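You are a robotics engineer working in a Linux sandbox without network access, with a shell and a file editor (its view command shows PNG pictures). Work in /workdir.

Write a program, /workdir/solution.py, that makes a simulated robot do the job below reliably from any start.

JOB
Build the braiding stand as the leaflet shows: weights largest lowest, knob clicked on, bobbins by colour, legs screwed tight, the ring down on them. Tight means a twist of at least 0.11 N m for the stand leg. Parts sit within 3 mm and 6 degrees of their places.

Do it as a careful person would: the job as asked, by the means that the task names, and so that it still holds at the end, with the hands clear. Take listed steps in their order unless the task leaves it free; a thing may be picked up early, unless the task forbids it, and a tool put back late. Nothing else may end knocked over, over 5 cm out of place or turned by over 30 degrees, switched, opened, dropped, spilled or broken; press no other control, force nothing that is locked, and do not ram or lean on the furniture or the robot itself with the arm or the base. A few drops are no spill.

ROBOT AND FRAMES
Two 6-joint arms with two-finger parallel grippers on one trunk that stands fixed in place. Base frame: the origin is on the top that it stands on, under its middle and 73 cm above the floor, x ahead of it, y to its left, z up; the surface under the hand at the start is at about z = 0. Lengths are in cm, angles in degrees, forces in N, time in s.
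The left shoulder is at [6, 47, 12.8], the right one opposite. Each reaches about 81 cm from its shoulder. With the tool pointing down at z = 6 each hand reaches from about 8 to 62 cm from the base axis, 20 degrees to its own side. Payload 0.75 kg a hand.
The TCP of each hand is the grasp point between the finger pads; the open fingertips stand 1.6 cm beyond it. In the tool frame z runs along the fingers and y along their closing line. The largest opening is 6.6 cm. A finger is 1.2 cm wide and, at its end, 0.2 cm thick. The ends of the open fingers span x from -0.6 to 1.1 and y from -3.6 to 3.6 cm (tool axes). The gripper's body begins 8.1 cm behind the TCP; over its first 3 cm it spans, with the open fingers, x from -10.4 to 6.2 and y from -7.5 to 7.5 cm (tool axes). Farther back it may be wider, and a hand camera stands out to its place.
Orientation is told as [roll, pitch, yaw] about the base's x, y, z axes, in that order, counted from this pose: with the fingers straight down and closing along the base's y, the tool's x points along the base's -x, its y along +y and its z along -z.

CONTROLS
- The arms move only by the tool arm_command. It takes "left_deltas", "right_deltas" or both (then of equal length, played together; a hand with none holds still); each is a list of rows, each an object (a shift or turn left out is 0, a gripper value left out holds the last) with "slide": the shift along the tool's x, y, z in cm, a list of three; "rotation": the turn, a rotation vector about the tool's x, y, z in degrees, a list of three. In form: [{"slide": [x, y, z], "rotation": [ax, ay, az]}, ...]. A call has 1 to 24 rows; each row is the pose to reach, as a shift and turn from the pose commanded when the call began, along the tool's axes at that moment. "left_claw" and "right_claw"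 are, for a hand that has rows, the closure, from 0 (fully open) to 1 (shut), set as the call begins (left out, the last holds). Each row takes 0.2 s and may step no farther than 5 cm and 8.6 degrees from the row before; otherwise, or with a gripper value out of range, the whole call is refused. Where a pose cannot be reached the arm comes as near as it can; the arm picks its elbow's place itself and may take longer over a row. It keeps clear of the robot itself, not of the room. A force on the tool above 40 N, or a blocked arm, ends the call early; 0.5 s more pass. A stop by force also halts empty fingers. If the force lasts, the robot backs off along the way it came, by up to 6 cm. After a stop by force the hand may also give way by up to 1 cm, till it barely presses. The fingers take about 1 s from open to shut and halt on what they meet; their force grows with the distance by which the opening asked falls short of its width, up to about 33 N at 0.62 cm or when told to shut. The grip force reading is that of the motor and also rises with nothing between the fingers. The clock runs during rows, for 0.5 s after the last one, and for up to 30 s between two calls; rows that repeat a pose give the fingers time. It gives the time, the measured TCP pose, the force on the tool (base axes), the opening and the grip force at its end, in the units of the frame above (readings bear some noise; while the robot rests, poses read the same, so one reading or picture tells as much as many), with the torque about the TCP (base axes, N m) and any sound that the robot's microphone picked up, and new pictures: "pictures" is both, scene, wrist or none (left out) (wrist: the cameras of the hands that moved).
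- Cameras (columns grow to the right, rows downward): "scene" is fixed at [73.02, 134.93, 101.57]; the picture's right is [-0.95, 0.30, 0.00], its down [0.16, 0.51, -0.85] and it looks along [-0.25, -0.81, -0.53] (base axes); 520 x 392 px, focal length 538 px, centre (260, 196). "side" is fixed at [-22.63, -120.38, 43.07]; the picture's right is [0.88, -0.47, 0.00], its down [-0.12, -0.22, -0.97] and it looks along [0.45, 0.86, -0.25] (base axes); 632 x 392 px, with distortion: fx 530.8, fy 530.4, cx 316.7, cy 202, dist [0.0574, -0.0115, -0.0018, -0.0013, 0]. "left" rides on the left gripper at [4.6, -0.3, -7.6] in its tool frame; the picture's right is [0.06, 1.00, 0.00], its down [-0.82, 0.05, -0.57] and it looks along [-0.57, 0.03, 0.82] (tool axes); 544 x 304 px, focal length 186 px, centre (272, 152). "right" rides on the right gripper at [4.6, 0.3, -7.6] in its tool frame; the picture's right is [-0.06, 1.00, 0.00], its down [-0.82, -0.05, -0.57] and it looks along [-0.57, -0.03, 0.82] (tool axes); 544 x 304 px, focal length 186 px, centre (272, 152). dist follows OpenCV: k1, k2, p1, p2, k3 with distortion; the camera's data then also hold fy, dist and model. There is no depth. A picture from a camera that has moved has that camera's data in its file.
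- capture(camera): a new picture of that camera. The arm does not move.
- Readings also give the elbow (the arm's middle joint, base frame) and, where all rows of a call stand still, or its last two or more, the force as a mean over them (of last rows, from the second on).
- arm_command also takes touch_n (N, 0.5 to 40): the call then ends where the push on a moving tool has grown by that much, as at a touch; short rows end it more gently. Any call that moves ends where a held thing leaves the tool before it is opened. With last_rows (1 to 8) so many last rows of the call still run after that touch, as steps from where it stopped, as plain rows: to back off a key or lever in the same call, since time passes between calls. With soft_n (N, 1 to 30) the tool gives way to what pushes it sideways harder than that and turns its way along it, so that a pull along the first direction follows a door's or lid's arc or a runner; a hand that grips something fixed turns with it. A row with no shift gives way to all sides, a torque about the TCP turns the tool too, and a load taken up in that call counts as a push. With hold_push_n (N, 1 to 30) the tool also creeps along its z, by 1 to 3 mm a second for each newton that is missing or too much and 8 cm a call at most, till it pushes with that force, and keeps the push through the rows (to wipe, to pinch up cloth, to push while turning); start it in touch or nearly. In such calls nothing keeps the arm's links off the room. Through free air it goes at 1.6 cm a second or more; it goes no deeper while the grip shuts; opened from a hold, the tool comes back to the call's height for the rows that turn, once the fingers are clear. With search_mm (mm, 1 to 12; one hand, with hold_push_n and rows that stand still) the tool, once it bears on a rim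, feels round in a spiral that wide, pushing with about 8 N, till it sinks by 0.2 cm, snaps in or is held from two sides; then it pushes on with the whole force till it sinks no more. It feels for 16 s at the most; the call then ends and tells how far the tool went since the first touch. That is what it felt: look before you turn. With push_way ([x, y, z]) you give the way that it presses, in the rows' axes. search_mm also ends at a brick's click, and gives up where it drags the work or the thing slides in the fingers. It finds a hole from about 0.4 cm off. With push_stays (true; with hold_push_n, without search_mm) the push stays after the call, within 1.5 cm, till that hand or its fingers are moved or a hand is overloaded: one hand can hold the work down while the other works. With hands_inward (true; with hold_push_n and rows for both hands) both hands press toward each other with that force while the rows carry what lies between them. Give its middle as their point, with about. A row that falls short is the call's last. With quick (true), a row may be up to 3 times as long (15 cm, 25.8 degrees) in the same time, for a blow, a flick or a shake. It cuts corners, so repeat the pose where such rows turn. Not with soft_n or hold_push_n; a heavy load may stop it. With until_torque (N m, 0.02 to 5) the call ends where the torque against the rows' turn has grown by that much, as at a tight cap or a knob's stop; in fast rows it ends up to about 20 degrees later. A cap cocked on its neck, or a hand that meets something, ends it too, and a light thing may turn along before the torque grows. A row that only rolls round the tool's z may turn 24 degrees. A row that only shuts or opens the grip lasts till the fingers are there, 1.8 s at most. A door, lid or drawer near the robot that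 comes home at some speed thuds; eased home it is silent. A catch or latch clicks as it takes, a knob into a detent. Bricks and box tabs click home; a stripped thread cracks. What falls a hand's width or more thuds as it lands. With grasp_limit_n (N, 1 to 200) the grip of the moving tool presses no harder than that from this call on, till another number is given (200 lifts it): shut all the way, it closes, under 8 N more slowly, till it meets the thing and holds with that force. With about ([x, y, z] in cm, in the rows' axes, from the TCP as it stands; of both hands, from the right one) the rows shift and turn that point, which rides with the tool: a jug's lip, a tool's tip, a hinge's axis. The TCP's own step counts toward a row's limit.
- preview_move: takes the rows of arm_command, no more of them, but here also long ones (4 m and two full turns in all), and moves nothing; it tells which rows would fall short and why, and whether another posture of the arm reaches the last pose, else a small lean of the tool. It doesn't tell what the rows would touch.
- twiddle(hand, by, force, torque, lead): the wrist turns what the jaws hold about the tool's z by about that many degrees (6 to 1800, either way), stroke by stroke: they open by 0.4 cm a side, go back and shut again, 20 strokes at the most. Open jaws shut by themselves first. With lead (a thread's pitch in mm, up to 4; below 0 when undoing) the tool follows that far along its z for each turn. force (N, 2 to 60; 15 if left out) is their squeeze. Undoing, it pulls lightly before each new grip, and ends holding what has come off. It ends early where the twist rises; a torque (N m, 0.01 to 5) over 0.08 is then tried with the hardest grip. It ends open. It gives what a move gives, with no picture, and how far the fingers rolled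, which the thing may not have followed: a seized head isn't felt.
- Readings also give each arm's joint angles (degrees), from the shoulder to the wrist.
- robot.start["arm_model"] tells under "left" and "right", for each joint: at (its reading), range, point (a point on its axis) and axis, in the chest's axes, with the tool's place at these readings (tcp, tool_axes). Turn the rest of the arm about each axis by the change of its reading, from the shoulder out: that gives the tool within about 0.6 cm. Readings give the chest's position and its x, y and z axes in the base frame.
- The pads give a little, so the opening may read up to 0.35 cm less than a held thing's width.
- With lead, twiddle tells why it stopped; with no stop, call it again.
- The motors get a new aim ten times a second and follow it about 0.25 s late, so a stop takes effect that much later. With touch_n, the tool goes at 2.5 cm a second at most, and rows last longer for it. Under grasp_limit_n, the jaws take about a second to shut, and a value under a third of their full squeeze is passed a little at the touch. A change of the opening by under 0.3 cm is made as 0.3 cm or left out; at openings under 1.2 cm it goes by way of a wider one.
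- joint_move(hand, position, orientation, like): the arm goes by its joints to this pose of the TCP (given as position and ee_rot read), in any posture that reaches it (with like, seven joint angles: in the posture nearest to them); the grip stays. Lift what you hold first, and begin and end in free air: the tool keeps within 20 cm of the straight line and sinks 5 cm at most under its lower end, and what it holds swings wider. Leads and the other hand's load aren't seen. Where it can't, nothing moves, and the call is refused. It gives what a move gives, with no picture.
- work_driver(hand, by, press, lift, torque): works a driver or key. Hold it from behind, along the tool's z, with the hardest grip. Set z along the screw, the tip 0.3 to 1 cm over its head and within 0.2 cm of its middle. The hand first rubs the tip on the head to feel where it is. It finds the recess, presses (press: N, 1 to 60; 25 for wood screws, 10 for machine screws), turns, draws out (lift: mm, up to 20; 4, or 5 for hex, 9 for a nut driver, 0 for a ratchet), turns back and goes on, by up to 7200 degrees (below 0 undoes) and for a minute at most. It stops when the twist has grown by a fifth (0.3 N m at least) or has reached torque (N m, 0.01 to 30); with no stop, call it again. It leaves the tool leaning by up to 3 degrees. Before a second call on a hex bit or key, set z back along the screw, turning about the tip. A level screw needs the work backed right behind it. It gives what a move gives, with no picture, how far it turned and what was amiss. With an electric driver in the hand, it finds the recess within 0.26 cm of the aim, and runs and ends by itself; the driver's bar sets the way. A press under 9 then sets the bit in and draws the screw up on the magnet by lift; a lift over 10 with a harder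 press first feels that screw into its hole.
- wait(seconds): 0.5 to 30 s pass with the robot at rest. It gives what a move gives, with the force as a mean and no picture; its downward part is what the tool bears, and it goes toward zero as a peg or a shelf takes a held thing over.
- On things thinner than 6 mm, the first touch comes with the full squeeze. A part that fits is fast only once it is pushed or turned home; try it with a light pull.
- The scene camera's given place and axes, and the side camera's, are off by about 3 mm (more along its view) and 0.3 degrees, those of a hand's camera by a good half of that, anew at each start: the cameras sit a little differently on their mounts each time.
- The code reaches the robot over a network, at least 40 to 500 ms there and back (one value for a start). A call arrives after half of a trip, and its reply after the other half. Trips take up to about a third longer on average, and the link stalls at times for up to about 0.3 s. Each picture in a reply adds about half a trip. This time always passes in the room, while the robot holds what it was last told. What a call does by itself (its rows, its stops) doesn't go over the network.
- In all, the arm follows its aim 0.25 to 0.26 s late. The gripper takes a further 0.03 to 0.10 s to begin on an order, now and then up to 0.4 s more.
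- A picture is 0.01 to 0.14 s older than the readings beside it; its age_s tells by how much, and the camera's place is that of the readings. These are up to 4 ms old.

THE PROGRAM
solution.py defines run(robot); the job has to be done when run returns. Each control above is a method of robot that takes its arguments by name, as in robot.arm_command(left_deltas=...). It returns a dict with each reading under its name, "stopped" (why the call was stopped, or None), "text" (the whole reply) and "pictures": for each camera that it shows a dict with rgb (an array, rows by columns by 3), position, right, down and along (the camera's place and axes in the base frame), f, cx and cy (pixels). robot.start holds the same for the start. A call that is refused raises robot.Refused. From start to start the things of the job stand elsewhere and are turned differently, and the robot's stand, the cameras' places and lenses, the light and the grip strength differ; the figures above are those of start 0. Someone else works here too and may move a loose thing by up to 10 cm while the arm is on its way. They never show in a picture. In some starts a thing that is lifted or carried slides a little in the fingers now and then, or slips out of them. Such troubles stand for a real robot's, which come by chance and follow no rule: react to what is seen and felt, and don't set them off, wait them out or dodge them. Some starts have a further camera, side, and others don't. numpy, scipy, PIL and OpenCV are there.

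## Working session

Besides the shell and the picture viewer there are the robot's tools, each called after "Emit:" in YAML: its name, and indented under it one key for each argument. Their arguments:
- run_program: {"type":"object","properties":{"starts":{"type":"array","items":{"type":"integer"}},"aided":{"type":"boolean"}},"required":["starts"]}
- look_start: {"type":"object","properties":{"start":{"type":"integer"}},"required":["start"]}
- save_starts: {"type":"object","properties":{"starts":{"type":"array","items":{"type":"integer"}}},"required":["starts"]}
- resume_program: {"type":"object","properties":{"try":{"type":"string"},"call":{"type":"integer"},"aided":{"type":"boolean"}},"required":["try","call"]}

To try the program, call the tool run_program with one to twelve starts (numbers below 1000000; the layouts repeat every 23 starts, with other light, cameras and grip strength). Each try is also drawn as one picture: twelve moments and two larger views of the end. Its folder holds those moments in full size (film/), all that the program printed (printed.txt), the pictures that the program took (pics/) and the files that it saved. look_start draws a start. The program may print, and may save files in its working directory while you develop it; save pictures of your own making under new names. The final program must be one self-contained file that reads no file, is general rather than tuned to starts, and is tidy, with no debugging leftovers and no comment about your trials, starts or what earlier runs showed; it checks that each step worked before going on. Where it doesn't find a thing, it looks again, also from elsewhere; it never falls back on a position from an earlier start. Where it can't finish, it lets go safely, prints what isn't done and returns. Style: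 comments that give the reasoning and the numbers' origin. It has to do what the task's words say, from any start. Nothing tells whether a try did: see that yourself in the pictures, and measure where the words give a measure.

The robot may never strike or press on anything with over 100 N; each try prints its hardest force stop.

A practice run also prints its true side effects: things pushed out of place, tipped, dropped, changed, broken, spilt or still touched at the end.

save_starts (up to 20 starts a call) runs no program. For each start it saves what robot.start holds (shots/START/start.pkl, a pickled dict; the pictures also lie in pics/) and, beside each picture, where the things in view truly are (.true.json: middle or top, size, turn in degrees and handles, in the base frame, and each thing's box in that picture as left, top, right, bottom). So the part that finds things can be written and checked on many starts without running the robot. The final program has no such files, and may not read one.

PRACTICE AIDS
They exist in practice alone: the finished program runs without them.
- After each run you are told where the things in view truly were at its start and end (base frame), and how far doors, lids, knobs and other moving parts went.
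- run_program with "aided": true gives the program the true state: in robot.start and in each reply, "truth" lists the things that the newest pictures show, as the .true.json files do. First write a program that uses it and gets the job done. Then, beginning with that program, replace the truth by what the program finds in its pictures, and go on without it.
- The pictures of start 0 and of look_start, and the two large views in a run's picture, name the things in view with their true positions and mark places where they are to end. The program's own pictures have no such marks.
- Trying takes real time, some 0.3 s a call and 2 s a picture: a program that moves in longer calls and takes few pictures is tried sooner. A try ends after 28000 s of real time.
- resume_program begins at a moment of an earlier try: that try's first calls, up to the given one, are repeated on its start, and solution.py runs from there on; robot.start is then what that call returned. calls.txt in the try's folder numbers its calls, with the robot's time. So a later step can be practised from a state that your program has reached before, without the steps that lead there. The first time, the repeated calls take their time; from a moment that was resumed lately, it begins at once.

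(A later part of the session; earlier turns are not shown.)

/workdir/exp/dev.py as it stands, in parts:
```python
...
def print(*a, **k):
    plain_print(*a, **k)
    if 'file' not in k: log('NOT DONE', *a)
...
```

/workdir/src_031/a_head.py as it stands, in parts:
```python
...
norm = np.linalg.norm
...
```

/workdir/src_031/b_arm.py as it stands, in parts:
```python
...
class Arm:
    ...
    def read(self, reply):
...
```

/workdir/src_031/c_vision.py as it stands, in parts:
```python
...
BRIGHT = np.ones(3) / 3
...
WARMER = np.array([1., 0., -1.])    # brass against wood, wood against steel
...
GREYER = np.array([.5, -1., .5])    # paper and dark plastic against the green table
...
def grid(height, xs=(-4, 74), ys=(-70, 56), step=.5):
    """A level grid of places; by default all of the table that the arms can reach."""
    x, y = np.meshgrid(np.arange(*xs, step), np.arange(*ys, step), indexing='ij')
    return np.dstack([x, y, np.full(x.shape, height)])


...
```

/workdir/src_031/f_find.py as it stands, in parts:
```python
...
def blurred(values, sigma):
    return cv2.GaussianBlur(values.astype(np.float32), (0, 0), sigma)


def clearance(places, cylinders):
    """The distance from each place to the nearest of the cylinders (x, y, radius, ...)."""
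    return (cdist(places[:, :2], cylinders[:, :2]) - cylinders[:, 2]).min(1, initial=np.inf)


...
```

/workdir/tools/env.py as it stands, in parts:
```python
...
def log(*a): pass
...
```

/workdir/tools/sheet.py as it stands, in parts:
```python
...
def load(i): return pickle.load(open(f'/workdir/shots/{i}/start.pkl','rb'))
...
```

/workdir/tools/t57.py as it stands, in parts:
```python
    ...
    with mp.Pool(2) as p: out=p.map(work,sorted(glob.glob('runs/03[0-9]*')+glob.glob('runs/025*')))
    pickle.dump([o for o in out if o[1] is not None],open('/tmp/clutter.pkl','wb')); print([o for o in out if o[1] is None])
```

```bash
cd /workdir && cat src/h_bench.py
```

```text
# ---------------------------------------------------------------- what lies where

SURE = .66      # from afar, true parts are mostly worth more than this and false ones less


class Part:
    """A loose part that is thought to lie at a frame; `worth` is how sure that is."""

    def __init__(self, kind, frame, worth, views=()):
        self.kind, self.frame, self.worth = kind, frame, worth
        self.views = views      # that showed it fallen; a single one leaves its tilt and height in doubt
        heights = carry(frame, kind.points)[:, 2]
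        self.place, self.top = np.r_[kind.middle(frame)[:2], heights.min()], heights.max()
        self.stands = tilt_of(frame) < 8 and (self.place[2] < .8 or kind is LEG)    # as it was laid out
        slant, half = norm(frame[:2, 2]), max(0, kind.height / 2 - kind.radius)
        self.cylinders = np.array([(*(self.place + along * frame[:3, 2])[:2], kind.radius * (1 + slant / 4), self.top)
                                   for along in np.linspace(-half, half, 1 + int(2 * half * slant))])

    def overlaps(self, other):
        """Whether both cannot be true; what has fallen may well lie on or against something."""
        radii = self.kind.radius, other.kind.radius
        return norm((self.place - other.place)[:2]) < (sum(radii) - .3 if self.stands and other.stands else max(radii))

    def repeats(self, other):
        return self.kind is other.kind and self.overlaps(other)


class Bench:
    """The robot's picture of the table, and the moves that keep it up to date."""

    def __init__(self, robot):
        self.left, self.right = self.arms = Arm(robot, 'left'), Arm(robot, 'right')
        self.calibration = Calibration(self.arms)
        self.loose = []             # Parts; the less sure ones may overlap others
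        self.refuted = []           # Parts that a close look or a grip did not bear out
        self.leads = {}             # for each kind, where one of them has last gone astray
        self.effort = 0             # how often the table was searched for the part that is next
        self.seated = []            # (kind, place in the base's frame)
        self.rack = []              # obstacles that stay when the legs have left it
        self.room = self.strangers = np.zeros((0, 4))
        self.margin = 0             # added around the room and the robot after a hand was stopped
        self.ceiling = 17           # the hands stay above this till the table has been surveyed
        self.parked, self.working = set(), self.left

    @property
    def base(self):
        return self.calibration.base

    @property
    def missing(self):
        return KIT[len(self.seated):]

    def refute(self, part):
        self.refuted.append(part)
        self.leads[part.kind] = part.place

    def refutations(self, part):
        return sum(other.kind is part.kind and norm(other.place - part.place) < 1 for other in self.refuted)

    def credit(self, part):
        """How sure a part is; less so if its spot looks more like something else, or has misled before."""
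        rival = any(other.worth > part.worth and other.overlaps(part) for other in self.loose)
        return min(part.worth, .8) - .12 * rival - .15 * self.refutations(part)

    def sure_parts(self, kind):
        """The loose parts of a kind that can be counted on; no more than the kit has left."""
        parts = [part for part in self.loose if part.kind is kind and self.credit(part) > SURE]
        return sorted(parts, key=lambda part: -part.worth)[:self.missing.count(kind)]

    def on_base(self, cylinders):
        return np.array([(*carry(self.base, (x, y, 0))[:2], radius, top) for x, y, radius, top in cylinders])

    def stand(self):
        """Cylinders for all that rises from the board."""
        return self.on_base([(0, 0, .4, ROD_TOP)] + [(*at, .25, PIN_TOP) for at in PINS]
                            + [(*at, .4, STUD_TOP) for at in STUDS]
                            + [(*seat[:2], kind.radius, seat[2] + kind.height) for kind, seat in self.seated])

    def obstacles(self, without=None):
        """All that a hand must keep clear of, but for the part that it is after."""
        solid = [without] if without else []
        for part in sorted(self.loose, key=lambda part: -part.worth):
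            if part.worth > .55 and not any(part.overlaps(other) for other in solid):
                solid.append(part)
        loose = [part.cylinders for part in solid]
        strangers = self.strangers[clearance(self.strangers, np.vstack(loose + [ROBOT])) > 2]
        # The board counts as 0.3 cm lower than it is, since the fingertips have to work just over it.
        rim = [rot_z(90 * k)[:2, :2] @ (BOARD - 1, along) for k in range(4) for along in np.arange(-10.5, 10, 1.5)]
        board = self.on_base([(*at, 1, BOARD_TOP - .3) for at in rim] + [(0, 0, BOARD, BOARD_TOP - .3)])
        unseen = [(0, 0, 999, self.ceiling)] if self.ceiling else []
        return np.vstack([np.vstack([ROBOT, self.room]) + (0, 0, self.margin, 0), board, self.stand(), strangers,
                          *loose[bool(without):], *self.rack, *unseen])

    def travel(self, arm, goal, lift=0):
        """Moves a hand to a pose; the other arm makes room first."""
        self.park(self.left if arm is self.right else self.right)
        self.parked.discard(arm)
        self.working = arm
        arm.renew_aim()
        arm.tour(find_route(arm, goal, self.obstacles(), lift))

    def park(self, arm):
        """Puts a hand high in front of its own shoulder."""
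        if arm not in self.parked:
            self.working = arm
            arm.renew_aim()
            arm.tour(find_route(arm, pose(arm.shoulder + (28, 0, 16), tool_axes(0)), self.obstacles(), 2))
            self.parked.add(arm)

    def views_of(self, arm, aims, distance):
        """Pictures of the table around each (x, y, yaw) that the arm can look at."""
        views = []
        for x, y, yaw in aims:
            tool = gaze(arm, np.array([x, y, 0.]), distance, yaw)
            if tool is not None and crowding(tool, hand_points(OPEN), self.obstacles()) < BLOCKED / 2:
                self.travel(arm, tool)
                if not arm.load:
                    arm.grip(OPEN)
                views.append(arm.look())
        return views

    def find_base(self, arm, doubt, known=True):
        """Finds the board from high up, looking first where it was last seen or in the table's middle."""
        x, y = self.base[:2, 3] if known else (30, 4)
        yaw = bearing(np.array([x, y, 0]) - arm.shoulder)
        for shift in ((0, 0), (-8, 0), (0, 12), (0, -12), (10, 0), (0, 26), (0, -26)):
            for view in self.views_of(arm, [(x + shift[0], y + shift[1], yaw)], 44):
                place, score = match_wood([view], BOARD_TOP, board_shape, range(0, 90, 3))
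                log('board', place, '%.2f' % score)  #D
                if score < (.35 if known else .6):
                    continue
                if known:       # the board looks alike at each quarter turn
                    place[2] = self.calibration.state[32] + wrap(place[2] - self.calibration.state[32], 90)
                    self.calibration.loosen(doubt)
                else:
                    self.calibration.set_base(place, doubt)
                start = inverse(view.camera) @ pose((*place[:2], 0), rot_z(place[2]))
                if self.calibration.observe(view, base_pieces(self.seated), start=start):
                    return view
        raise Failure('the base was not found')

    def calibrate(self, arm):
        """Looks at the base from the postures in which the arm will work on it."""
        centre = self.base[:3, 3]
        yaw = bearing(centre - arm.shoulder)
        views = []
        for back, height, lean, twist in ((8, 22, 0, 0), (4, 15, 0, 0), (5, 14, 0, 65), (5, 14, 0, -65), (8, 12, 30, 0)):
            tool = pose(centre - back * heading(yaw) + height * UP, tool_axes(yaw + twist, lean))
            for _ in range(30):
                if arm.margin(tool) < 5:
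                    tool[:3, 3] -= heading(yaw)
                elif crowding(tool, hand_points(OPEN), self.obstacles()) > 0:
                    tool[2, 3] += 1
            self.travel(arm, tool)
            views.append(arm.look())
            self.calibration.observe(views[-1], base_pieces())
        return views

    def find_triangle(self, views):
        """Turns the base's frame so that the red triangle, 10.5 cm from the rod, lies on its -y side."""
        redness = []
        for quarter in range(4):
            patch = carry(self.base @ pose(axes=rot_z(90 * quarter)), grid(BOARD_TOP, (-2, 2.1), (-10.9, -9.8), .2))
            steps = []
            for view in views:
                colours, seen = view.colours(patch)
                if seen.all():
                    red = (colours @ REDDER).mean(1)
                    steps.append(red[8:13].mean() - max(red[:4].mean(), red[-4:].mean()))
            redness.append(np.median(steps) if steps else 0)
        log('triangle', np.array(redness))  #D
        if max(redness) < .1:
            raise Failure('the triangle on the base was not found')
        self.calibration.state[32] += 90 * np.argmax(redness)

    def on_table(self, place):
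        """False for the base, and for the leaflet with its pictures of the parts."""
        return abs(carry(inverse(self.base), place)).max() > BOARD and clearance(place[None], self.room)[0] > 0

    def note(self, part):
        """Enters a part that was seen beyond doubt in place of all that it overlaps."""
        self.loose = [other for other in self.loose if not other.overlaps(part)] + [part]

    def note_small_parts(self, views):
        """Tells anew which weights, knobs and bobbins stand on what the views show of the table."""
        def outdated(part):     # it takes the sight of bare table to strike off a part that was sure
            middle = part.kind.middle(part.frame)
            return any(new.worth > SURE and new.repeats(part) for new in fresh) or any(
                view.has_in_sight(middle, part.kind.radius) and (self.credit(part) < SURE or view.is_bare(middle))
                for view in views)

        fresh = [Part(kind, pose(place), worth) for worth, kind, place in find_parts(views)]
        self.loose = [part for part in self.loose if part.kind in (LEG, RING) or not outdated(part)]
        for part in fresh:
            if part.worth > .4 and self.on_table(part.place) and not any(map(part.repeats, self.loose)):
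                self.loose.append(part)

    def note_fallen(self, views, kind):
        """Looks among the things that are not accounted for for a part that may lie in any way."""
        sure = [part for other in set(self.missing) for part in self.sure_parts(other)]
        placed = [(part.kind, part.frame) for part in sure] + [(k, self.base @ pose(seat)) for k, seat in self.seated]
        for view, (other, frame) in product(views, placed):
            view.hide(other, frame, 2)
        known = np.vstack([ROBOT, self.stand(), self.room, self.strangers, *self.rack]
                          + [part.cylinders for part in sure])
        found = []
        for place in strays(views, self.base, known)[:10]:
            fit = self.fit_loose(views, kind, place)
            if fit and worth_of(kind, fit) > .55:
                part = Part(kind, kind.settled(fit.frame), worth_of(kind, fit), views)
                log('  stray', part.place, '%.2f %d %.0f' % (fit.share(), fit.count, tilt_of(fit.frame)))  #D
                if not any(map(part.overlaps, sure)):
                    found.append((self.credit(part) + .3 * fit.share(), part))
        if found:
            self.note(max(found, key=lambda item: item[0])[1])

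    def fit_loose(self, views, kind, place, hints=()):
        """Fits a part that may have fallen; it can only be propped up beside something else."""
        others = [part.cylinders for part in self.loose if part.worth > SURE and norm((part.place - place)[:2]) > 1.5]
        from_rim = abs(abs(carry(inverse(self.base), place))[:2].max() - BOARD)
        room = min(from_rim, clearance(place[None], np.vstack([self.stand(), self.room, *self.rack, *others]))[0])
        return fit_fallen(views, kind, place, self.base, room < max(kind.radius, kind.height / 2) + 1, hints)

    def note_large_parts(self, views):
        self.loose = [part for part in self.loose if part.kind not in (LEG, RING)]
        for place, worth in find_legs(views):
            if self.on_table(place):
                self.loose.append(Part(LEG, pose(place + RACK_TOP * UP), worth))
                self.rack += [(*place[:2], 2.8, RACK_TOP), (*place[:2], .4, RACK_TOP + 2.5)]
        ring = find_ring(views, self.base)
        if ring is not None:
            self.loose.append(Part(RING, pose(ring[:3, 3], rot_z(bearing(ring[:, 0]))), 1))

    def survey_left(self, distance=42):
        return self.views_of(self.left, [(42, 28, 0), (28, 28, 0), (14, 28, 0), (20, 28, -45), (22, 36, -90),
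                                         (22, 22, -90)], distance)

    def survey_right(self, distance=35):
        """Two sweeps at right angles; the strips are 0.4 of the distance wide and overlap."""
        step = distance / 3.5
        return self.views_of(self.right, [(33, y, 90) for y in np.arange(4, -50, -step)]
                             + [(x, -26, 0) for x in np.arange(58, 2, -step)], distance)

    def explore(self):
        """Calibrates both arms on the base and finds everything on the table."""
        base_views = [self.find_base(self.left, 5, known=False)]
        left_views = self.survey_left()
        self.note_large_parts(left_views)
        self.ceiling = 5        # with the legs known, only low parts are left to find
        base_views += self.calibrate(self.left)
        base_views += [self.find_base(self.right, .05)] + self.calibrate(self.right)
        self.find_triangle(base_views + left_views)
        self.ceiling = 17
        views = self.survey_right()
        self.rack = []
        self.note_large_parts(left_views)       # once more, with the finished calibration
        self.note_small_parts(views + left_views)
        self.ceiling = None
        known = np.vstack([self.obstacles(), (*self.base[:2, 3], BOARD, 0)])
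        self.room, self.strangers = find_clutter(views + left_views, known)
        self.loose = [part for part in self.loose if self.on_table(part.place)]
        # What resembles a part of which enough were found is something else, also when one goes astray.
        for kind in set(KIT):
            sure = self.sure_parts(kind)
            if len(sure) == KIT.count(kind):
                self.refuted += [part for part in self.loose if part.kind is kind and not any(map(part.repeats, sure))]
        show_world(self)  #D

    def views_around(self, place):
        """Four views from different sides of the table within some 15 cm of a place."""
        arm = min(self.arms, key=lambda arm: norm(place - arm.shoulder))
        yaw = bearing(place - arm.shoulder)
        return self.views_of(arm, [(*(place + along * heading(yaw))[:2], yaw + twist)
                                   for along, twist in ((-7, 0), (0, 60), (0, -60), (7, 0))], 30)

    def search_for(self, kind, near, effort):
        """Looks for a part again: around where it was, then on the board, then all over the table."""
        large = kind in (LEG, RING)
        views = self.views_around(near) if near is not None else []
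        if effort > 0 or near is None:
            views += self.views_around(self.base[:3, 3])
        if effort > 1 or large:
            wide = self.survey_left(42 - 2 * effort)
            self.note_large_parts(wide)
            views += wide
        if effort > large:
            views += self.survey_right(35 if effort < 3 else 26)
        self.note_small_parts(views)
        if kind is not RING and len(self.sure_parts(kind)) < self.missing.count(kind):
            self.note_fallen(views, kind)
        show_world(self)  #D
```

```bash
cd /workdir && cat src/i_build.py
```

```text
# ---------------------------------------------------------------- building

class Builder(Bench):
    """Carries out the leaflet's steps, and checks each."""

    # ---- taking a part

    def look_closely(self, view, part):
        """The part as a close view shows it, or None. Whatever else lies there is noted instead."""
        kind, fits, views = part.kind, [], [view, *part.views]
        self.loose.remove(part)
        if kind is RING:
            spread = spread_of((1, 1, .2), (.2, .2, 4))
            fits.append((kind, view.fit_placed(kind.pieces, part.frame, spread, (12, 8, 5, 3, 2, 2))))
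        elif part.stands:
            fits.append((kind, fit_standing(view, part.place, kind.pieces, .6 if kind is LEG else .25)))
        if kind is KNOB or not part.stands:     # from afar a toppled knob looks much like a standing one
            fits.append((kind, self.fit_loose(views, kind, part.place, [part.frame])))
        tried = []
        for other, place in suspects(view) if kind not in (LEG, RING) else ():
            near = norm((place - part.place)[:2])
            fresh = not any(other is k and norm(place - p) < .6 for k, p in tried)
            if fresh and (near < 2.5 and other in self.missing or other is kind and near < 12):
                tried.append((other, place))
                fits.append((other, fit_standing(view, place, other.pieces, .25)))
        found = []
        for other, fit in sorted((item for item in fits if item[1]), key=lambda item: -item[1].merit()):
            seen = Part(other, other.settled(fit.frame), 1 + fit.share(), views)
            log('  close', other.name, '%.2f' % fit.share(), fit.count, seen.place, '%.0f' % tilt_of(seen.frame))  #D
            # Weights and knob have look-alikes in the other kit, so they must fit better.
            enough = .75 if other in WEIGHTS and seen.stands else .66 if other is KNOB and seen.stands else .5
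            if fit.share() > enough and has_its_colour(view, other, seen.frame) and not any(map(seen.overlaps, found)):
                self.note(seen)
                found.append(seen)
        shot(view, 'pre', *[(inverse(view.camera) @ p.frame, p.kind.pieces) for p in found])  #D
        return min((p for p in found if p.kind is kind), key=lambda p: norm(p.place - part.place), default=None)

    def take(self, part, move):
        """Picks a part up as planned; returns False if it does not lie as the plan had it."""
        arm, kind, tool = move.arm, part.kind, move.source @ move.hold
        over = part.top + 3 + TIP - tool[2, 3]
        self.travel(arm, raised(tool, over + 2 * self.refutations(part)))
        arm.grip(OPEN)
        seen = self.look_closely(arm.look(), part)
        if seen is None:
            self.refute(part)
            return False
        frame = kind.alike(seen.frame, move.source)
        change, tool = difference(frame @ move.hold, tool), frame @ move.hold
        if norm(change[:3]) > 1.2 or norm(change[3:]) > 15:
            return False
        arm.grip(kind.opening)
        arm.tour(plumb_line(arm, tool, np.linspace(over - 1, .7, 4)), 2.)
        pinch = np.array([0, 0, 1.])
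        arm.poise(tool, pinch, .5, .12)
        arm.sink(pinch, carry(tool, pinch)[2] + .15)
        arm.relax()
        # The fingers centre the part and square it with their faces; along these it stays as it is.
        offset = difference(inverse(arm.tool()) @ frame, inverse(move.hold))
        held = displaced(inverse(move.hold), offset * [1, 0, 1, 0, 1, kind is RING])
        arm.grip(0)
        self.loose.remove(seen)
        log(' grip %.2f' % arm.width, difference(held, inverse(move.hold)))  #D
        give = .8 if kind in BOBBINS.values() else .45      # the pads give by 0.35 cm, and so does thread
        if not -give < arm.width - kind.width < .25:
            self.refute(seen)
            arm.grip(kind.opening)
            arm.tour(plumb_line(arm, arm.tool(), np.linspace(0, over, 5)[1:]), 2.)
            return False
        arm.load, arm.held = kind, held
        arm.tour(plumb_line(arm, arm.tool(), (1, 2, 3, 4)), 1.5, free=False)
        return True

    def measure_hold(self, view):
        """Fits the held part in a view: it can slide and swing between the pads, but not across them."""
        arm = view.arm
        kind, back = arm.load, inverse(arm.lens())
        guess, axes = back @ arm.held, back[:3, :3]
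        lever = np.eye(6)       # it swings about where it is pinched
        lever[:3, 3:] = np.radians(np.cross(np.eye(3), guess[:3, 3] - carry(back, UP * (kind.height < 3)))).T
        fits = []
        for slide, swing, handicap in ((.25, 3, 0), (.6, 12, .8)):
            spread = lever @ spread_of((slide, .08, slide), (1, swing, 2 if kind is RING else .01), axes) @ lever.T
            for x, angle, z in box((0, -slide, slide), (0, -swing, swing), (0, -slide, slide)):
                start = displaced(guess, lever @ np.r_[axes @ (x, 0, z), axes @ (0, angle, 0)])
                fit = view.fit(kind.in_hand, guess, spread, (6, 4, 3, 2, 2), view.fingers, start)
                # The larger the change and the fewer the edge points, the better it has to fit.
                change = difference(fit.frame, guess)
                surprise = handicap + .1 * change @ np.linalg.solve(spread, change)
                fits.append((fit.share() - surprise / np.sqrt(len(fit.good) + 1), fit))
        fit = max(fits, key=lambda item: item[0])[1]
        log('  load %.2f %d' % (fit.share(), fit.count), difference(arm.lens() @ fit.frame, arm.held), arm.width)  #D
        if fit.share() > .45:
            arm.held = arm.lens() @ fit.frame

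    def look_at_load(self, arm):
        """Measures how the part now sits in the fingers, and tells whether the base is in its place."""
        view = arm.look()
        if arm.has_lost_load():
            raise Failure(f'the {arm.load.name} has left the fingers')
        self.measure_hold(view)
        view.hide(arm.load, arm.tool() @ arm.held, 5)
        seen = self.calibration.observe(view, base_pieces(self.seated))
        shot(view, 'load', (inverse(arm.lens()) @ arm.held, arm.load.pieces), (self.calibration.seen_from(view, self.calibration.state), base_pieces(self.seated)))  #D
        return seen

    @staticmethod
    def tool_for(arm, frame):
        """The tool's pose that brings the held part to a frame."""
        return frame @ inverse(arm.held)

    def stance_costs(self, arm, frames, rise):
        return stance_costs(arm, arm.load, inverse(arm.held), frames, rise, self.obstacles())

    def let_go(self, arm):
        """Opens without pressing on anything, and rises clear of the part."""
        part = Part(arm.load, arm.tool() @ arm.held, 1)
        arm.relax()
        arm.load = None
        arm.grip(part.kind.opening)
        over = part.top + 1.5 - carry(arm.tool(), FINGERTIPS)[2]
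        arm.tour(plumb_line(arm, arm.tool(), np.linspace(0, over, 5)[1:]), 2.)

    # ---- putting it on the table

    def free_places(self, kind, cost, count):
        """The cheapest places, 5 cm apart, that have room on the table for a part and the fingers."""
        places, chosen = grid(0, (8, 50), (-40, 40), 2.).reshape(-1, 3), []
        for at in sorted(places[clearance(places, self.obstacles()) > kind.radius + 2.2], key=cost):
            if len(chosen) < count and all(norm(at - other) > 5 for other in chosen):
                chosen.append(at)
        return chosen

    def put_down(self, arm, places):
        """Stands the held part on the one of these places that suits the hand best."""
        kind = arm.load
        for rise in (3, .6):        # a look in between tells how it sits in the fingers by now
            frames = [frame for at in places for frame in set_downs(kind, inverse(arm.held), pose(at))]
            costs = self.stance_costs(arm, frames, 1)
            if costs.min(initial=np.inf) > BLOCKED:
                raise Failure(f'there is no room to put the {kind.name} down')
            costs += [norm(turn_of((self.tool_for(arm, frame) @ inverse(arm.tool()))[:3, :3])) / 30 for frame in frames]
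            frame, places = frames[costs.argmin()], [places[costs.argmin() // len(YAWS)]]
            self.travel(arm, self.tool_for(arm, raised(frame, rise)))
            self.look_at_load(arm)
        arm.sink(arm.held[:3, 3], -.5)
        frame = arm.tool() @ arm.held
        upright = pose(frame[:3, 3] * (1, 1, 0), rot_z(bearing(frame[:, 0])))
        self.note(Part(kind, kind.settled(frame) if by_its_ends(inverse(arm.held)) else upright, 1))
        self.let_go(arm)

    def set_aside(self, arm):
        """Stands what the hand holds on the table nearby, well within its reach."""
        def cost(place):
            return norm(place - here) + 3 * max(0, norm(place - arm.shoulder) - 50)

        here = arm.tool()[:3, 3]
        if arm.load:
            self.put_down(arm, self.free_places(arm.load, cost, 8))

    def relay(self, part, target, rise):
        """The best Move to a place on the table from which a second one leads on, costed with both."""
        def span(place):
            return max(50, *(norm((place - arm.shoulder)[:2]) for arm in self.arms)) + .05 * norm(place - part.place)

        best, obstacles = Move(), self.obstacles(part)
        # Either both arms reach the place, or it is close by and only serves to stand the part up.
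        for place in (self.free_places(part.kind, span, 4)
                      + self.free_places(part.kind, lambda at: norm(at - part.place), 1 if part.stands else 4)):
            first = best_move(self.arms, part.kind, part.frame, pose(place), 1, obstacles)
            if first.cost + 3 < best.cost:
                first.cost += 3 + best_move(self.arms, part.kind, pose(place), target, rise, obstacles).cost
                best = min(best, first, key=lambda move: move.cost)
        return best

    # ---- putting it on its peg

    def better_twist(self, arm, frame, rise):
        """A part that has swung in the fingers needs another lean of the hand, maybe from another side."""
        twists = YAWS[::6 if arm.load is RING else 1]
        costs = self.stance_costs(arm, [frame @ pose(axes=rot_z(twist)) for twist in twists], rise)
        log('  stance %.1f best %.1f' % (costs[0], costs.min()))  #D
        if costs.min() > BLOCKED:
            raise Failure(f'the {arm.load.name} sits askew in the fingers')
        return twists[costs.argmin()] if costs[0] > costs.min() + 4 else 0

    def foot_from(self, arm, seat):
        """Where the held part's foot is, counted from a seat in the base's frame."""
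        return carry(inverse(self.base) @ arm.tool(), arm.held[:3, 3]) - seat

    def thread(self, arm, seat, top, yaw):
        """Lowers the held part over its peg; `seat` is in the base's frame, `top` the peg's height.

        The base stands loose and would be dragged along by a part that feels around on the peg.
        So the part comes straight down, and if it lands on the peg it lifts and tries anew where
        the hole is most likely to be, given the places at which it was not.
        """
        def frame(height, aside=(0, 0)):
            return self.base @ pose((*seat[:2] + aside, height), rot_z(yaw))

        # The pictures place part and peg to about 0.1 cm, and the chamfers catch about 0.13 cm.
        spots = grid(0, (-.48, .5), (-.48, .5), .04).reshape(-1, 3)[:, :2]
        belief = 1 / (1 + (norm(spots, axis=1) / .2) ** 2) ** 3
        catch = np.exp(-(cdist(spots, spots) / .16) ** 2)
        kind, gap = arm.load, None
        for _ in range(14):
            twist = self.better_twist(arm, frame(seat[2]), top + .8 - seat[2])
            if twist or gap is None:
                yaw, gap = yaw + twist, 2
                self.travel(arm, self.tool_for(arm, frame(top + gap)))
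            elif gap == 2:
                gap = .8
                arm.straight(self.tool_for(arm, frame(top + gap)))
            else:
                foot, aside = arm.held[:3, 3], spots[np.argmax(catch @ belief)]
                arm.poise(self.tool_for(arm, frame(top, aside)), foot, .6, .05)
                arm.nudge(top - .1 - arm.slopes_at(foot)[0][2])
                tried = [self.foot_from(arm, seat)[:2]]
                entered = arm.sink(foot, top - .7)
                log(' peck', aside, entered, tried[0], self.foot_from(arm, seat))  #D
                if entered:
                    return
                tried.append(self.foot_from(arm, seat)[:2])     # pressing slides it by about 0.1 cm
                belief *= 1 - .85 * np.exp(-(cdist(spots, tried).min(1) / .14) ** 4)
                self.calibration.loosen(.03)
                arm.nudge(top + gap - arm.slopes_at(foot)[0][2])
            # The ring hides the base; it goes by the view that was taken just before it was lifted.
            if not self.look_at_load(arm) and gap < 2 and kind is not RING:
                raise Failure('the base is not where it was')
        raise Failure(f'the {kind.name} does not go onto its peg')

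    def mount(self, arm, seat, top, yaw):
        """Threads the held part on, lowers it to its seat and lets go once a picture shows it there."""
        kind, arm.heard = arm.load, ''
        self.thread(arm, seat, top, yaw)
        # A leg rests on its thread, 0.4 cm up, till it is screwed down.
        foot, rest = arm.held[:3, 3], seat[2] + (.4 if kind is LEG else 0)
        if arm.slopes_at(foot)[0][2] > rest + 1:
            frame = arm.tool() @ arm.held
            frame[:3, 3] = carry(self.base, (*seat[:2], rest + .3))
            arm.straight(self.tool_for(arm, frame), .8, free=False)
        arm.sink(foot, rest + (-.3 if kind in (KNOB, LEG, RING) else .15))
        self.calibration.loosen(.2)
        if kind is KNOB:
            arm.press(32)
        else:
            arm.relax()
            self.look_at_load(arm)
            miss = self.foot_from(arm, (*seat[:2], rest))
            log(' seat', miss, arm.heard)  #D
            # Weights and bobbins fit loosely: 1 cm down a peg, they slide the rest of the way by themselves.
            if norm(miss[:2]) > .5 or miss[2] > (.55 if kind in (LEG, RING) else 1.2):
                raise Failure(f'the {kind.name} does not reach its seat')
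        self.seated.append((kind, seat))
        self.let_go(arm)

    def push(self, place, width, force):
        """Presses on a place with the fingertips so far apart; tells how far above it they stayed."""
        arm = self.working
        axes = tool_axes(bearing(place - arm.shoulder))
        tool = within_reach(arm, pose(place - TIP * axes[:, 2], axes), FINGERTIPS)
        self.travel(arm, raised(tool, 3))
        arm.grip(width)
        arm.straight(raised(tool, 1.2))
        arm.poise(tool, FINGERTIPS, 1, .1)
        arm.sink(FINGERTIPS, place[2] - 1)
        arm.press(force)
        height = carry(arm.tool(), box((-.6, .6), (0,), (TIP,)))[:, 2].min()
        arm.relax()
        arm.tour(plumb_line(arm, arm.tool(), (1, 2, 3)), 2.)
        self.calibration.loosen(.2)
        log(' push %.2f' % (height - place[2]), arm.heard)  #D
        return height - place[2]

    def click_knob(self):
        """A weak grip slides on the knob before the catch takes; then the shut fingertips press it."""
        if 'snap' not in self.working.heard:
            kind, seat = self.seated[-1]
            self.push(carry(self.base, seat + kind.height * UP), 0, 32)
        if 'snap' not in self.working.heard:
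            raise Failure('the knob was not heard to click')

    def settle_ring(self):
        """Presses on both sides of the bore: where the ring's middle is down, all of it is."""
        kind, seat = self.seated[-1]
        if self.push(carry(self.base, seat + kind.height * UP), OPEN, 14) > .3:
            raise Failure('the ring does not go down on the legs')

    # ---- from the table to the seat

    def plan(self, parts, seat, top):
        """The easiest of these parts, a Move for it, and whether that ends at the seat or on the table."""
        target, rise = self.base @ pose(seat), top + .8 - seat[2]
        part, move = min(((part, best_move(self.arms, part.kind, part.frame, target, rise, self.obstacles(part)))
                          for part in parts), key=lambda pair: pair[1].cost)
        # A leg topples easily, so it is stood on the table only if nothing else helps.
        relay = self.relay(part, target, rise) if move.cost > (BLOCKED if part.kind is LEG else 7) else move
        log(' move %.1f relay %.1f' % (move.cost, relay.cost), part.place, '%.0f' % tilt_of(part.frame))  #D
        return (part, move, True) if move.cost <= relay.cost else (part, relay, False)

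    def choose(self, kind, seat, top):
        """Plans for the surest part of this kind in reach, and looks harder and harder if there is none."""
        def rank(part):     # what has fallen may lie in the way of its twin
            return self.credit(part) + .2 * (self.credit(part) > .6 and not part.stands)

        while True:
            astray = kind in self.leads and len(self.sure_parts(kind)) < self.missing.count(kind)
            parts = [part for part in self.loose if part.kind is kind and self.credit(part) > .58 - .05 * self.effort]
            while parts and (self.effort or not astray):
                best = [part for part in parts if rank(part) > max(map(rank, parts)) - .08]
                part, move, direct = self.plan(best, seat, top)
                if move.cost < BLOCKED * (1 + part.stands + self.effort / 3):       # the obstacles are drawn large
                    return part, move, direct
                parts.remove(part)
                part.worth = min(part.worth, .6)    # so the next search tells anew how it lies
            if self.effort == 4:
                raise GivenUp(f'the {kind.name} was not found within reach')
            self.search_for(kind, self.leads.get(kind), self.effort)
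            self.effort += 1

    def install(self, kind, seat, top):
        """Finds a part of this kind and mounts it, by way of the table where no one arm reaches both."""
        seat, count, trouble = np.array(seat, float), len(self.seated), f'the {kind.name} could not be picked up'
        self.effort = misses = 0
        log('INSTALL', kind.name, seat)  #D
        for _ in range(14):
            try:
                if misses > 1:      # a fresh grip may do better
                    self.set_aside(self.working)
                if not self.working.load:
                    misses, (part, move, direct) = 0, self.choose(kind, seat, top)
                    log('  %s lean %.0f' % (move.arm.side, 180 - tilt_of(move.hold)), move.arm.readings_for(move.source @ move.hold), move.arm.readings_for(move.target @ move.hold))  #D
                    if kind is RING and direct:
                        self.look_at_stand(move.arm, move.target @ move.hold)
                    if not self.take(part, move):
                        continue
                    self.effort = 0
                if direct:
                    self.mount(move.arm, seat, top, bearing((inverse(self.base) @ move.target)[:, 0]))
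                else:
                    self.put_down(move.arm, [kind.middle(move.target) * (1, 1, 0)])
            except Failure as failure:
                log('FAILURE', failure)  #D
                trouble, misses = str(failure), misses + 1
                if self.recover() and self.has_landed(kind, seat):
                    self.seated.append((kind, seat))
            if len(self.seated) > count:
                return
        raise GivenUp(trouble)

    def has_landed(self, kind, seat):
        """Whether a part that has slipped out near its peg has slid down onto its seat."""
        arm, frame, views = self.working, self.base @ pose(seat), []
        if norm((self.leads[kind] - frame[:3, 3])[:2]) < 4:
            yaw = bearing(frame[:3, 3] - arm.shoulder)
            with suppress(Failure):
                views = self.views_of(arm, [(*frame[:2, 3], yaw + twist) for twist in (0, 60)], seat[2] + kind.height + 15)
        if not views:
            return False
        fit = fit_through(views, kind.pieces, frame, spread_of((.1, .1, .3), 1))
        log('  landed %.2f' % fit.share(), difference(fit.frame, frame))  #D
        return worth_of(kind, fit) > .65 and norm(difference(fit.frame, frame)[:3]) < .6

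    def look_at_stand(self, arm, tool):
        """Calibrates an arm on the base from just over a pose, so that it can go there blind."""
        self.travel(arm, raised(tool, 4))
        arm.grip(OPEN)
        view = arm.look()
        seen = self.calibration.observe(view, base_pieces(self.seated))
        shot(view, 'stand', (self.calibration.seen_from(view, self.calibration.state), base_pieces(self.seated)))  #D
        if not seen:
            raise Failure('the base is not where it was')

    def recover(self):
        """Lifts the working hand clear after a mishap and finds the base anew; True if it lost its load."""
        arm = self.working
        lost = arm.load and arm.has_lost_load()
        if lost:
            self.leads[arm.load], arm.load = carry(arm.tool(), arm.held[:3, 3]), None
        elif not arm.aim_known:
            self.margin = min(self.margin + .5, 2)
        with suppress(Failure):
            if not arm.load:
                arm.grip(arm.width + 1.6)
            arm.tour(plumb_line(arm, arm.tool(), (2, 4, 6, 8)), 1.5, free=False)
            self.find_base(arm, 2)
        return lost

    # ---- screwing a leg tight

    def screw(self, at):
        """Screws a leg down by strokes of the tool's roll, with the hand upright over it."""
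        def upright(arm):
            """The grip's pose: so low that the rail clears the legs' tops by 2 cm, which spares reach."""
            place = carry(self.base, (*at, 11.5))
            return pose(place, tool_axes(bearing(place - arm.shoulder) + 150))

        def twist():
            arm.send([arm.aim + 2.5 * roll, arm.aim + 5 * roll])
            return abs(np.dot(arm.reply[arm.side + '_torque'], arm.tool()[:3, 2]))

        arm, roll = min(self.arms, key=lambda arm: strain(arm, upright(arm))), np.eye(6)[5]
        log('TIGHTEN', arm.side, arm.readings_for(upright(arm)))  #D
        self.travel(arm, raised(upright(arm), 8.5))
        arm.grip(4.6)
        arm.tour(plumb_line(arm, upright(arm), (6, 4, 2, .3)), 2.)
        for _ in range(8):      # the thread has 3.2 turns, a stroke 0.8
            arm.renew_aim()
            view = arm.look()
            seen = self.calibration.observe(view, base_pieces(self.seated))
            shot(view, 'screw', (self.calibration.seen_from(view, self.calibration.state), base_pieces(self.seated)))  #D
            arm.poise(upright(arm), np.zeros(3), 0, .08)
            arm.grip(0)
            if abs(arm.width - LEG.width) > .5:
                raise Failure('the leg is not between the fingers')
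            arm.send([arm.aim + 290 * roll], until_torque=.09)
            log('  stroke', bool(arm.reply['stopped']), arm.q, carry(inverse(self.base) @ arm.tool(), np.zeros(3)) - (*at, 0), arm.width)  #D
            # The reading scatters by 0.04 N m, so take the mean of four. The pads slip at about
            # 0.2 N m, which keeps the thread from being stripped.
            twists = [twist() for _ in range(4)] if arm.reply['stopped'] else [0]
            if len(twists) > 1: log('   twist', np.array(twists), '%.1f' % (arm.aim[5] - arm.q[5]), arm.heard)  #D
            arm.relax()
            arm.grip(3.8)
            self.calibration.loosen(.15)
            if np.mean(twists) >= .14:
                arm.tour(plumb_line(arm, arm.tool(), (2, 4, 6, 8.5)), 2.)
                return
            arm.send([arm.aim + (-150 - arm.q[5]) * roll])
        raise Failure('a leg does not get tight')

    def persist(self, step, *arguments):
        """Tries a step up to three times."""
        for _ in range(3):
            try:
                return step(*arguments)
            except Failure as failure:
                log('FAILURE', failure)  #D
                trouble = str(failure)
                self.recover()
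        raise GivenUp(trouble)

    # ---- the leaflet

    def farthest_first(self, places, arm):
        return sorted(places, key=lambda at: -norm(carry(self.base, (*at, 0)) - arm.shoulder))

    def check(self, step, *arguments):
        """Persists at a step whose failure is reported, but is no reason to leave the rest undone."""
        try:
            self.persist(step, *arguments)
        except GivenUp as trouble:
            print('Not done:', trouble)

    def build(self):
        self.persist(self.explore)
        height = BOARD_TOP
        for kind in WEIGHTS + [KNOB]:
            if 'w' in SKIP: break  #D
            self.install(kind, (0, 0, height), ROD_TOP)
            height += kind.height
        self.check(self.click_knob)
        for colour, kind in BOBBINS.items():
            if 'b' in SKIP: break  #D
            pins = [at for at, wanted in zip(PINS, PIN_COLOURS) if wanted == colour]
            for at in self.farthest_first(pins, self.right):
                self.install(kind, (*at, BOARD_TOP), PIN_TOP)
        if 'l' in SKIP: return  #D
        # The far legs come first, while no others stand in the way of the leaning hand.
        for at in self.farthest_first(STUDS, self.left):
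            self.install(LEG, (*at, BOARD_TOP), STUD_TOP)
            self.persist(self.screw, at)
        self.install(RING, (0, 0, BOARD_TOP + LEG_SHOULDER), BOARD_TOP + LEG.height)
        self.check(self.settle_ring)


def run(robot):
    builder = Builder(robot)
    try:
        builder.build()
    except Exception as trouble:        # whatever it is, the hands still have to let go and withdraw
        log(traceback.format_exc())  #D
        print('Not done:', trouble)
        print('Not mounted:', ', '.join(kind.name for kind in builder.missing) or 'nothing')
    for arm in sorted(builder.arms, key=lambda arm: arm is not builder.working):
        for step in (builder.set_aside, builder.park):
            with suppress(robot.Refused):
                builder.check(step, arm)
```

```bash
cd /workdir && python3 - <<'E'
import json,glob
for s in range(0,23):
    seen={}
    for f in glob.glob(f'shots/{s}/pics/*.true.json'):
        d=json.load(open(f))
        items=d if isinstance(d,list) else d.get('things',d)
        for t in (items if isinstance(items,list) else [dict(v,name=k) for k,v in items.items()]):
            n=t.get('name')
            if not any(w in n for w in ('bobbin','weight','leg','knob')): seen[n]=t
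    if s==0: print(seen)
    print(s,[(n,[round(x) for x in t.get('middle',t.get('top'))],[round(x) for x in t.get('size',[])],round(t.get('turn',0))) for n,t in seen.items() if not any(w in n for w in ('ring','base','rack'))])
E
```

```text
{'braiding stand base': {'name': 'braiding stand base', 'centre': [36.2, -2.0, 4.1], 'size': [23.0, 23.0, 8.2], 'yaw': -83.0, 'tilt': 0, 'foot_top_z': [0.0, 8.2], 'box': [152, 17, 311, 160]}, 'top ring': {'name': 'top ring', 'centre': [39.9, 26.7, 0.8], 'size': [16.1, 16.1, 1.6], 'yaw': -68.0, 'tilt': 0, 'foot_top_z': [0.0, 1.6], 'box': [350, 80, 439, 139]}}
0 []
1 []
2 []
3 []
4 []
5 []
6 []
7 []
8 []
9 []
10 []
11 []
12 []
13 []
14 []
15 []
16 []
17 []
18 []
19 []
20 []
21 []
22 []
```

```bash
cd /workdir && cat tools/t56.py
```

```text
exec(open('/workdir/tools/env.py').read())
import pickle,os
def explored(d):
    """the views that explore() used, with the calibration at its end (approx: first recorded state)"""
    r,arms,vs=views_of(d); B=Builder(Stub(r['start'])); k=min(r['states']); B.calibration.state[:]=r['states'][k]['state']
    end=[int(l.split()[0]) for l in open(d+'/log.txt') if ' world ' in l][0]
    tri=[int(l.split()[0]) for l in open(d+'/log.txt') if ' triangle ' in l][0]
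    for v in vs: v.arm=B.left if v.arm.side=='left' else B.right
    L=[v for v in vs if v.i<end and v.arm is B.left][-11:-5]; R=[v for v in vs if tri<=v.i<end and v.arm is B.right]
    return B,L,R
if __name__=='__main__':
    B,L,R=explored('runs/'+sys.argv[1])
    ims=[v.rgb[...,::-1] for v in L]
    cv2.imwrite('view/a.png',np.vstack([np.hstack(ims[:3]),np.hstack(ims[3:6])]))
    for v in L: print(v.table,np.exp(v.table)-10)
```

```bash
cd /workdir && ls /tmp/clutter.pkl && cat > tools/t59.py <<'E'
exec(open('/workdir/tools/env.py').read())
import pickle
out=pickle.load(open('/tmp/clutter.pkl','rb'))
places=grid(0,step=1.); ims=[]
sel=[o for o in out if o[0].split('start')[1] in sys.argv[1:]]
for name,known,vs in sel:
    acc=np.full((len(vs),*places.shape),np.nan)
    for k,(t,seen,cam,table,white) in enumerate(vs):
        m=seen&(norm(places-cam[:3,3],axis=2)<52); acc[k][m]=t[m].astype(float)
    import warnings; warnings.simplefilter('ignore')
    med=np.nanmedian(acc,0); o=np.nan_to_num(np.exp(med+np.log([130,160,140]))-10).clip(0,255).astype(np.uint8)
    o=np.transpose(o,(1,0,2))[::-1,:,::-1]
    o=cv2.resize(o,None,fx=3.2,fy=3.2,interpolation=cv2.INTER_NEAREST); cv2.putText(o,name[9:],(0,14),0,.55,(255,0,0),2); ims.append(cv2.copyMakeBorder(o,0,2,0,2,0))
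while len(ims)%5: ims.append(ims[0]*0)
cv2.imwrite('view/a.png',np.vstack([np.hstack(ims[k:k+5]) for k in range(0,len(ims),5)]))
E
python3 tools/t59.py 48 53 78 79 82 91 100 101 102 103
```

```text
/tmp/clutter.pkl
```

View /workdir/view/a.png

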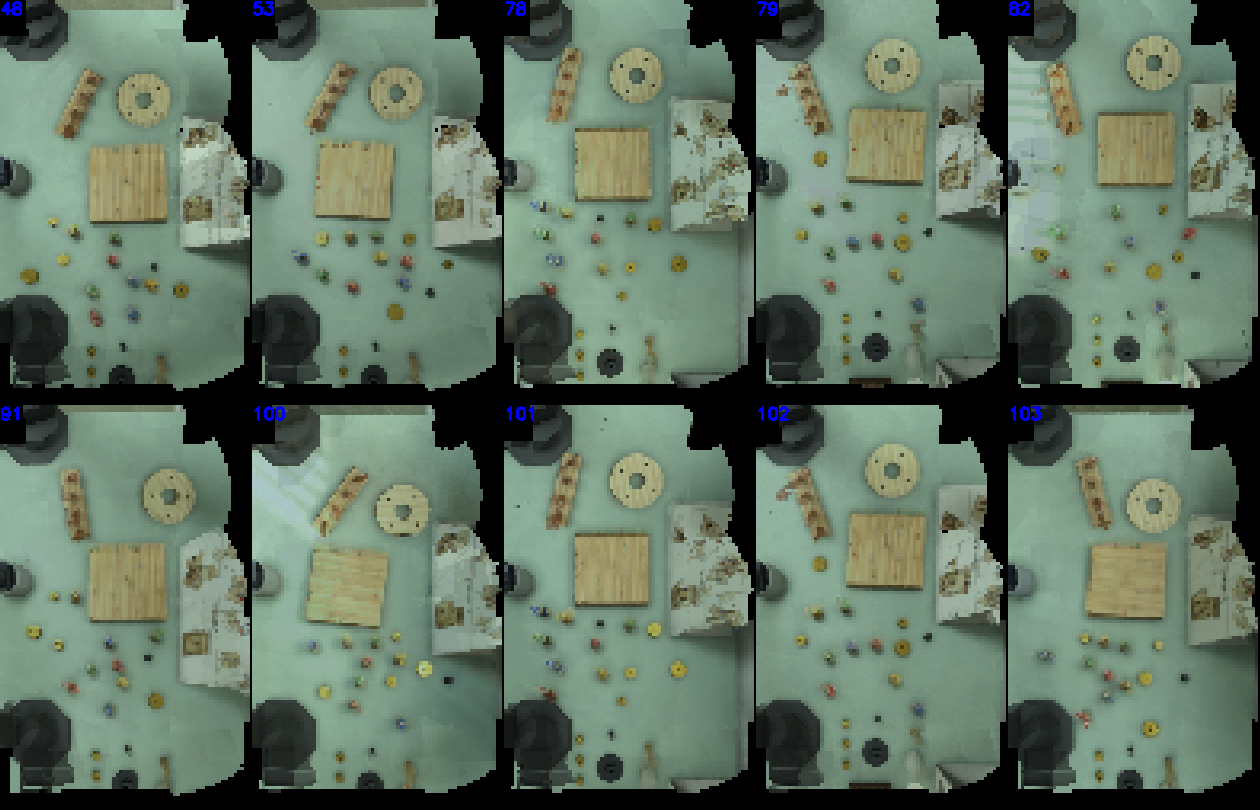

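```bash
cd /workdir && cat > tools/t60.py <<'E'
exec(open('/workdir/tools/env.py').read())
import pickle
out=pickle.load(open('/tmp/clutter.pkl','rb'))
places=grid(0,step=1.); P=places.reshape(-1,3)
T=[];L=[]
for name,known,vs in out:
    b=known[-1]; free=(clearance(P,known[known[:,2]<50])>4).reshape(places.shape[:2])
    x,y=places[...,0],places[...,1]
    tab=free&(x<b[0]+12)&(y>-42)&(y<46)&(x>3); leaf=(x>b[0]+19)&(x<b[0]+27)&(abs(y-b[1])<17)
    for t,seen,cam,table,white in vs:
        t=t.astype(np.float32); m=seen&(norm(places-cam[:3,3],axis=2)<52)
        f=np.dstack([t@BRIGHT,blurred(t@GREYER,.6),t@WARMER,np.exp((t+table).max(2))-10])
        T.append(f[m&tab]); L.append(f[m&leaf])
T=np.vstack(T);L=np.vstack(L)
for nm,A in (('table',T),('leaf',L)):
    print(nm,len(A))
    for lo,hi in ((-1,-.3),(-.3,-.15),(-.15,-.05),(-.05,.05),(.05,.1),(.1,.15),(.15,.2),(.2,.3),(.3,.5),(.5,2)):
        a=A[(A[:,0]>=lo)&(A[:,0]<hi)]
        if len(a): print(lo,hi,len(a),'grey',np.percentile(a[:,1],[5,50,90,99]).round(3),'warm',np.percentile(a[:,2],[1,50,99]).round(2),'max',np.percentile(a[:,3],[5,50,95]).round())
E
python3 tools/t60.py
```

```text
table 191400
-1 -0.3 827 grey [-0.01  0.08  0.12  0.14] warm [-0.03  0.45  1.07] max [ 62. 116. 176.]
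-0.3 -0.15 897 grey [-0.01  0.    0.06  0.12] warm [-0.05  0.01  0.74] max [128. 155. 192.]
-0.15 -0.05 6805 grey [-0.01  0.    0.01  0.09] warm [-0.11  0.01  0.06] max [137. 172. 205.]
-0.05 0.05 49203 grey [-0.    0.    0.01  0.02] warm [-0.03  0.    0.03] max [152. 191. 228.]
0.05 0.1 46009 grey [-0.    0.    0.01  0.09] warm [-0.04 -0.    0.03] max [163. 206. 246.]
0.1 0.15 40995 grey [-0.    0.01  0.02  0.11] warm [-0.04 -0.01  0.04] max [173. 215. 253.]
0.15 0.2 24442 grey [-0.    0.01  0.03  0.09] warm [-0.04 -0.01  0.05] max [179. 226. 255.]
0.2 0.3 14936 grey [-0.01  0.01  0.05  0.1 ] warm [-0.05 -0.    0.08] max [185. 235. 255.]
0.3 0.5 6382 grey [-0.01  0.01  0.08  0.1 ] warm [-0.06  0.02  0.13] max [206. 242. 255.]
0.5 2 646 grey [0.   0.01 0.07 0.09] warm [0.02 0.09 0.14] max [215. 241. 255.]
leaf 49669
-1 -0.3 7866 grey [-0.04  0.02  0.05  0.12] warm [-0.16  0.46  0.9 ] max [ 68. 115. 160.]
-0.3 -0.15 4359 grey [-0.02  0.01  0.05  0.08] warm [-0.06  0.05  0.59] max [115. 151. 189.]
-0.15 -0.05 6365 grey [-0.01  0.01  0.05  0.07] warm [-0.04  0.01  0.47] max [131. 168. 202.]
-0.05 0.05 11217 grey [-0.01  0.01  0.06  0.07] warm [-0.02  0.01  0.35] max [143. 177. 212.]
0.05 0.1 4370 grey [-0.    0.05  0.07  0.07] warm [-0.01  0.05  0.31] max [145. 187. 228.]
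0.1 0.15 4535 grey [0.01 0.06 0.07 0.08] warm [-0.    0.06  0.12] max [154. 204. 246.]
0.15 0.2 3881 grey [0.04 0.06 0.07 0.09] warm [0.02 0.06 0.12] max [159. 210. 246.]
0.2 0.3 5221 grey [0.05 0.07 0.07 0.09] warm [0.03 0.06 0.1 ] max [154. 204. 252.]
0.3 0.5 1100 grey [0.04 0.07 0.07 0.08] warm [0.04 0.07 0.12] max [146. 198. 246.]
```

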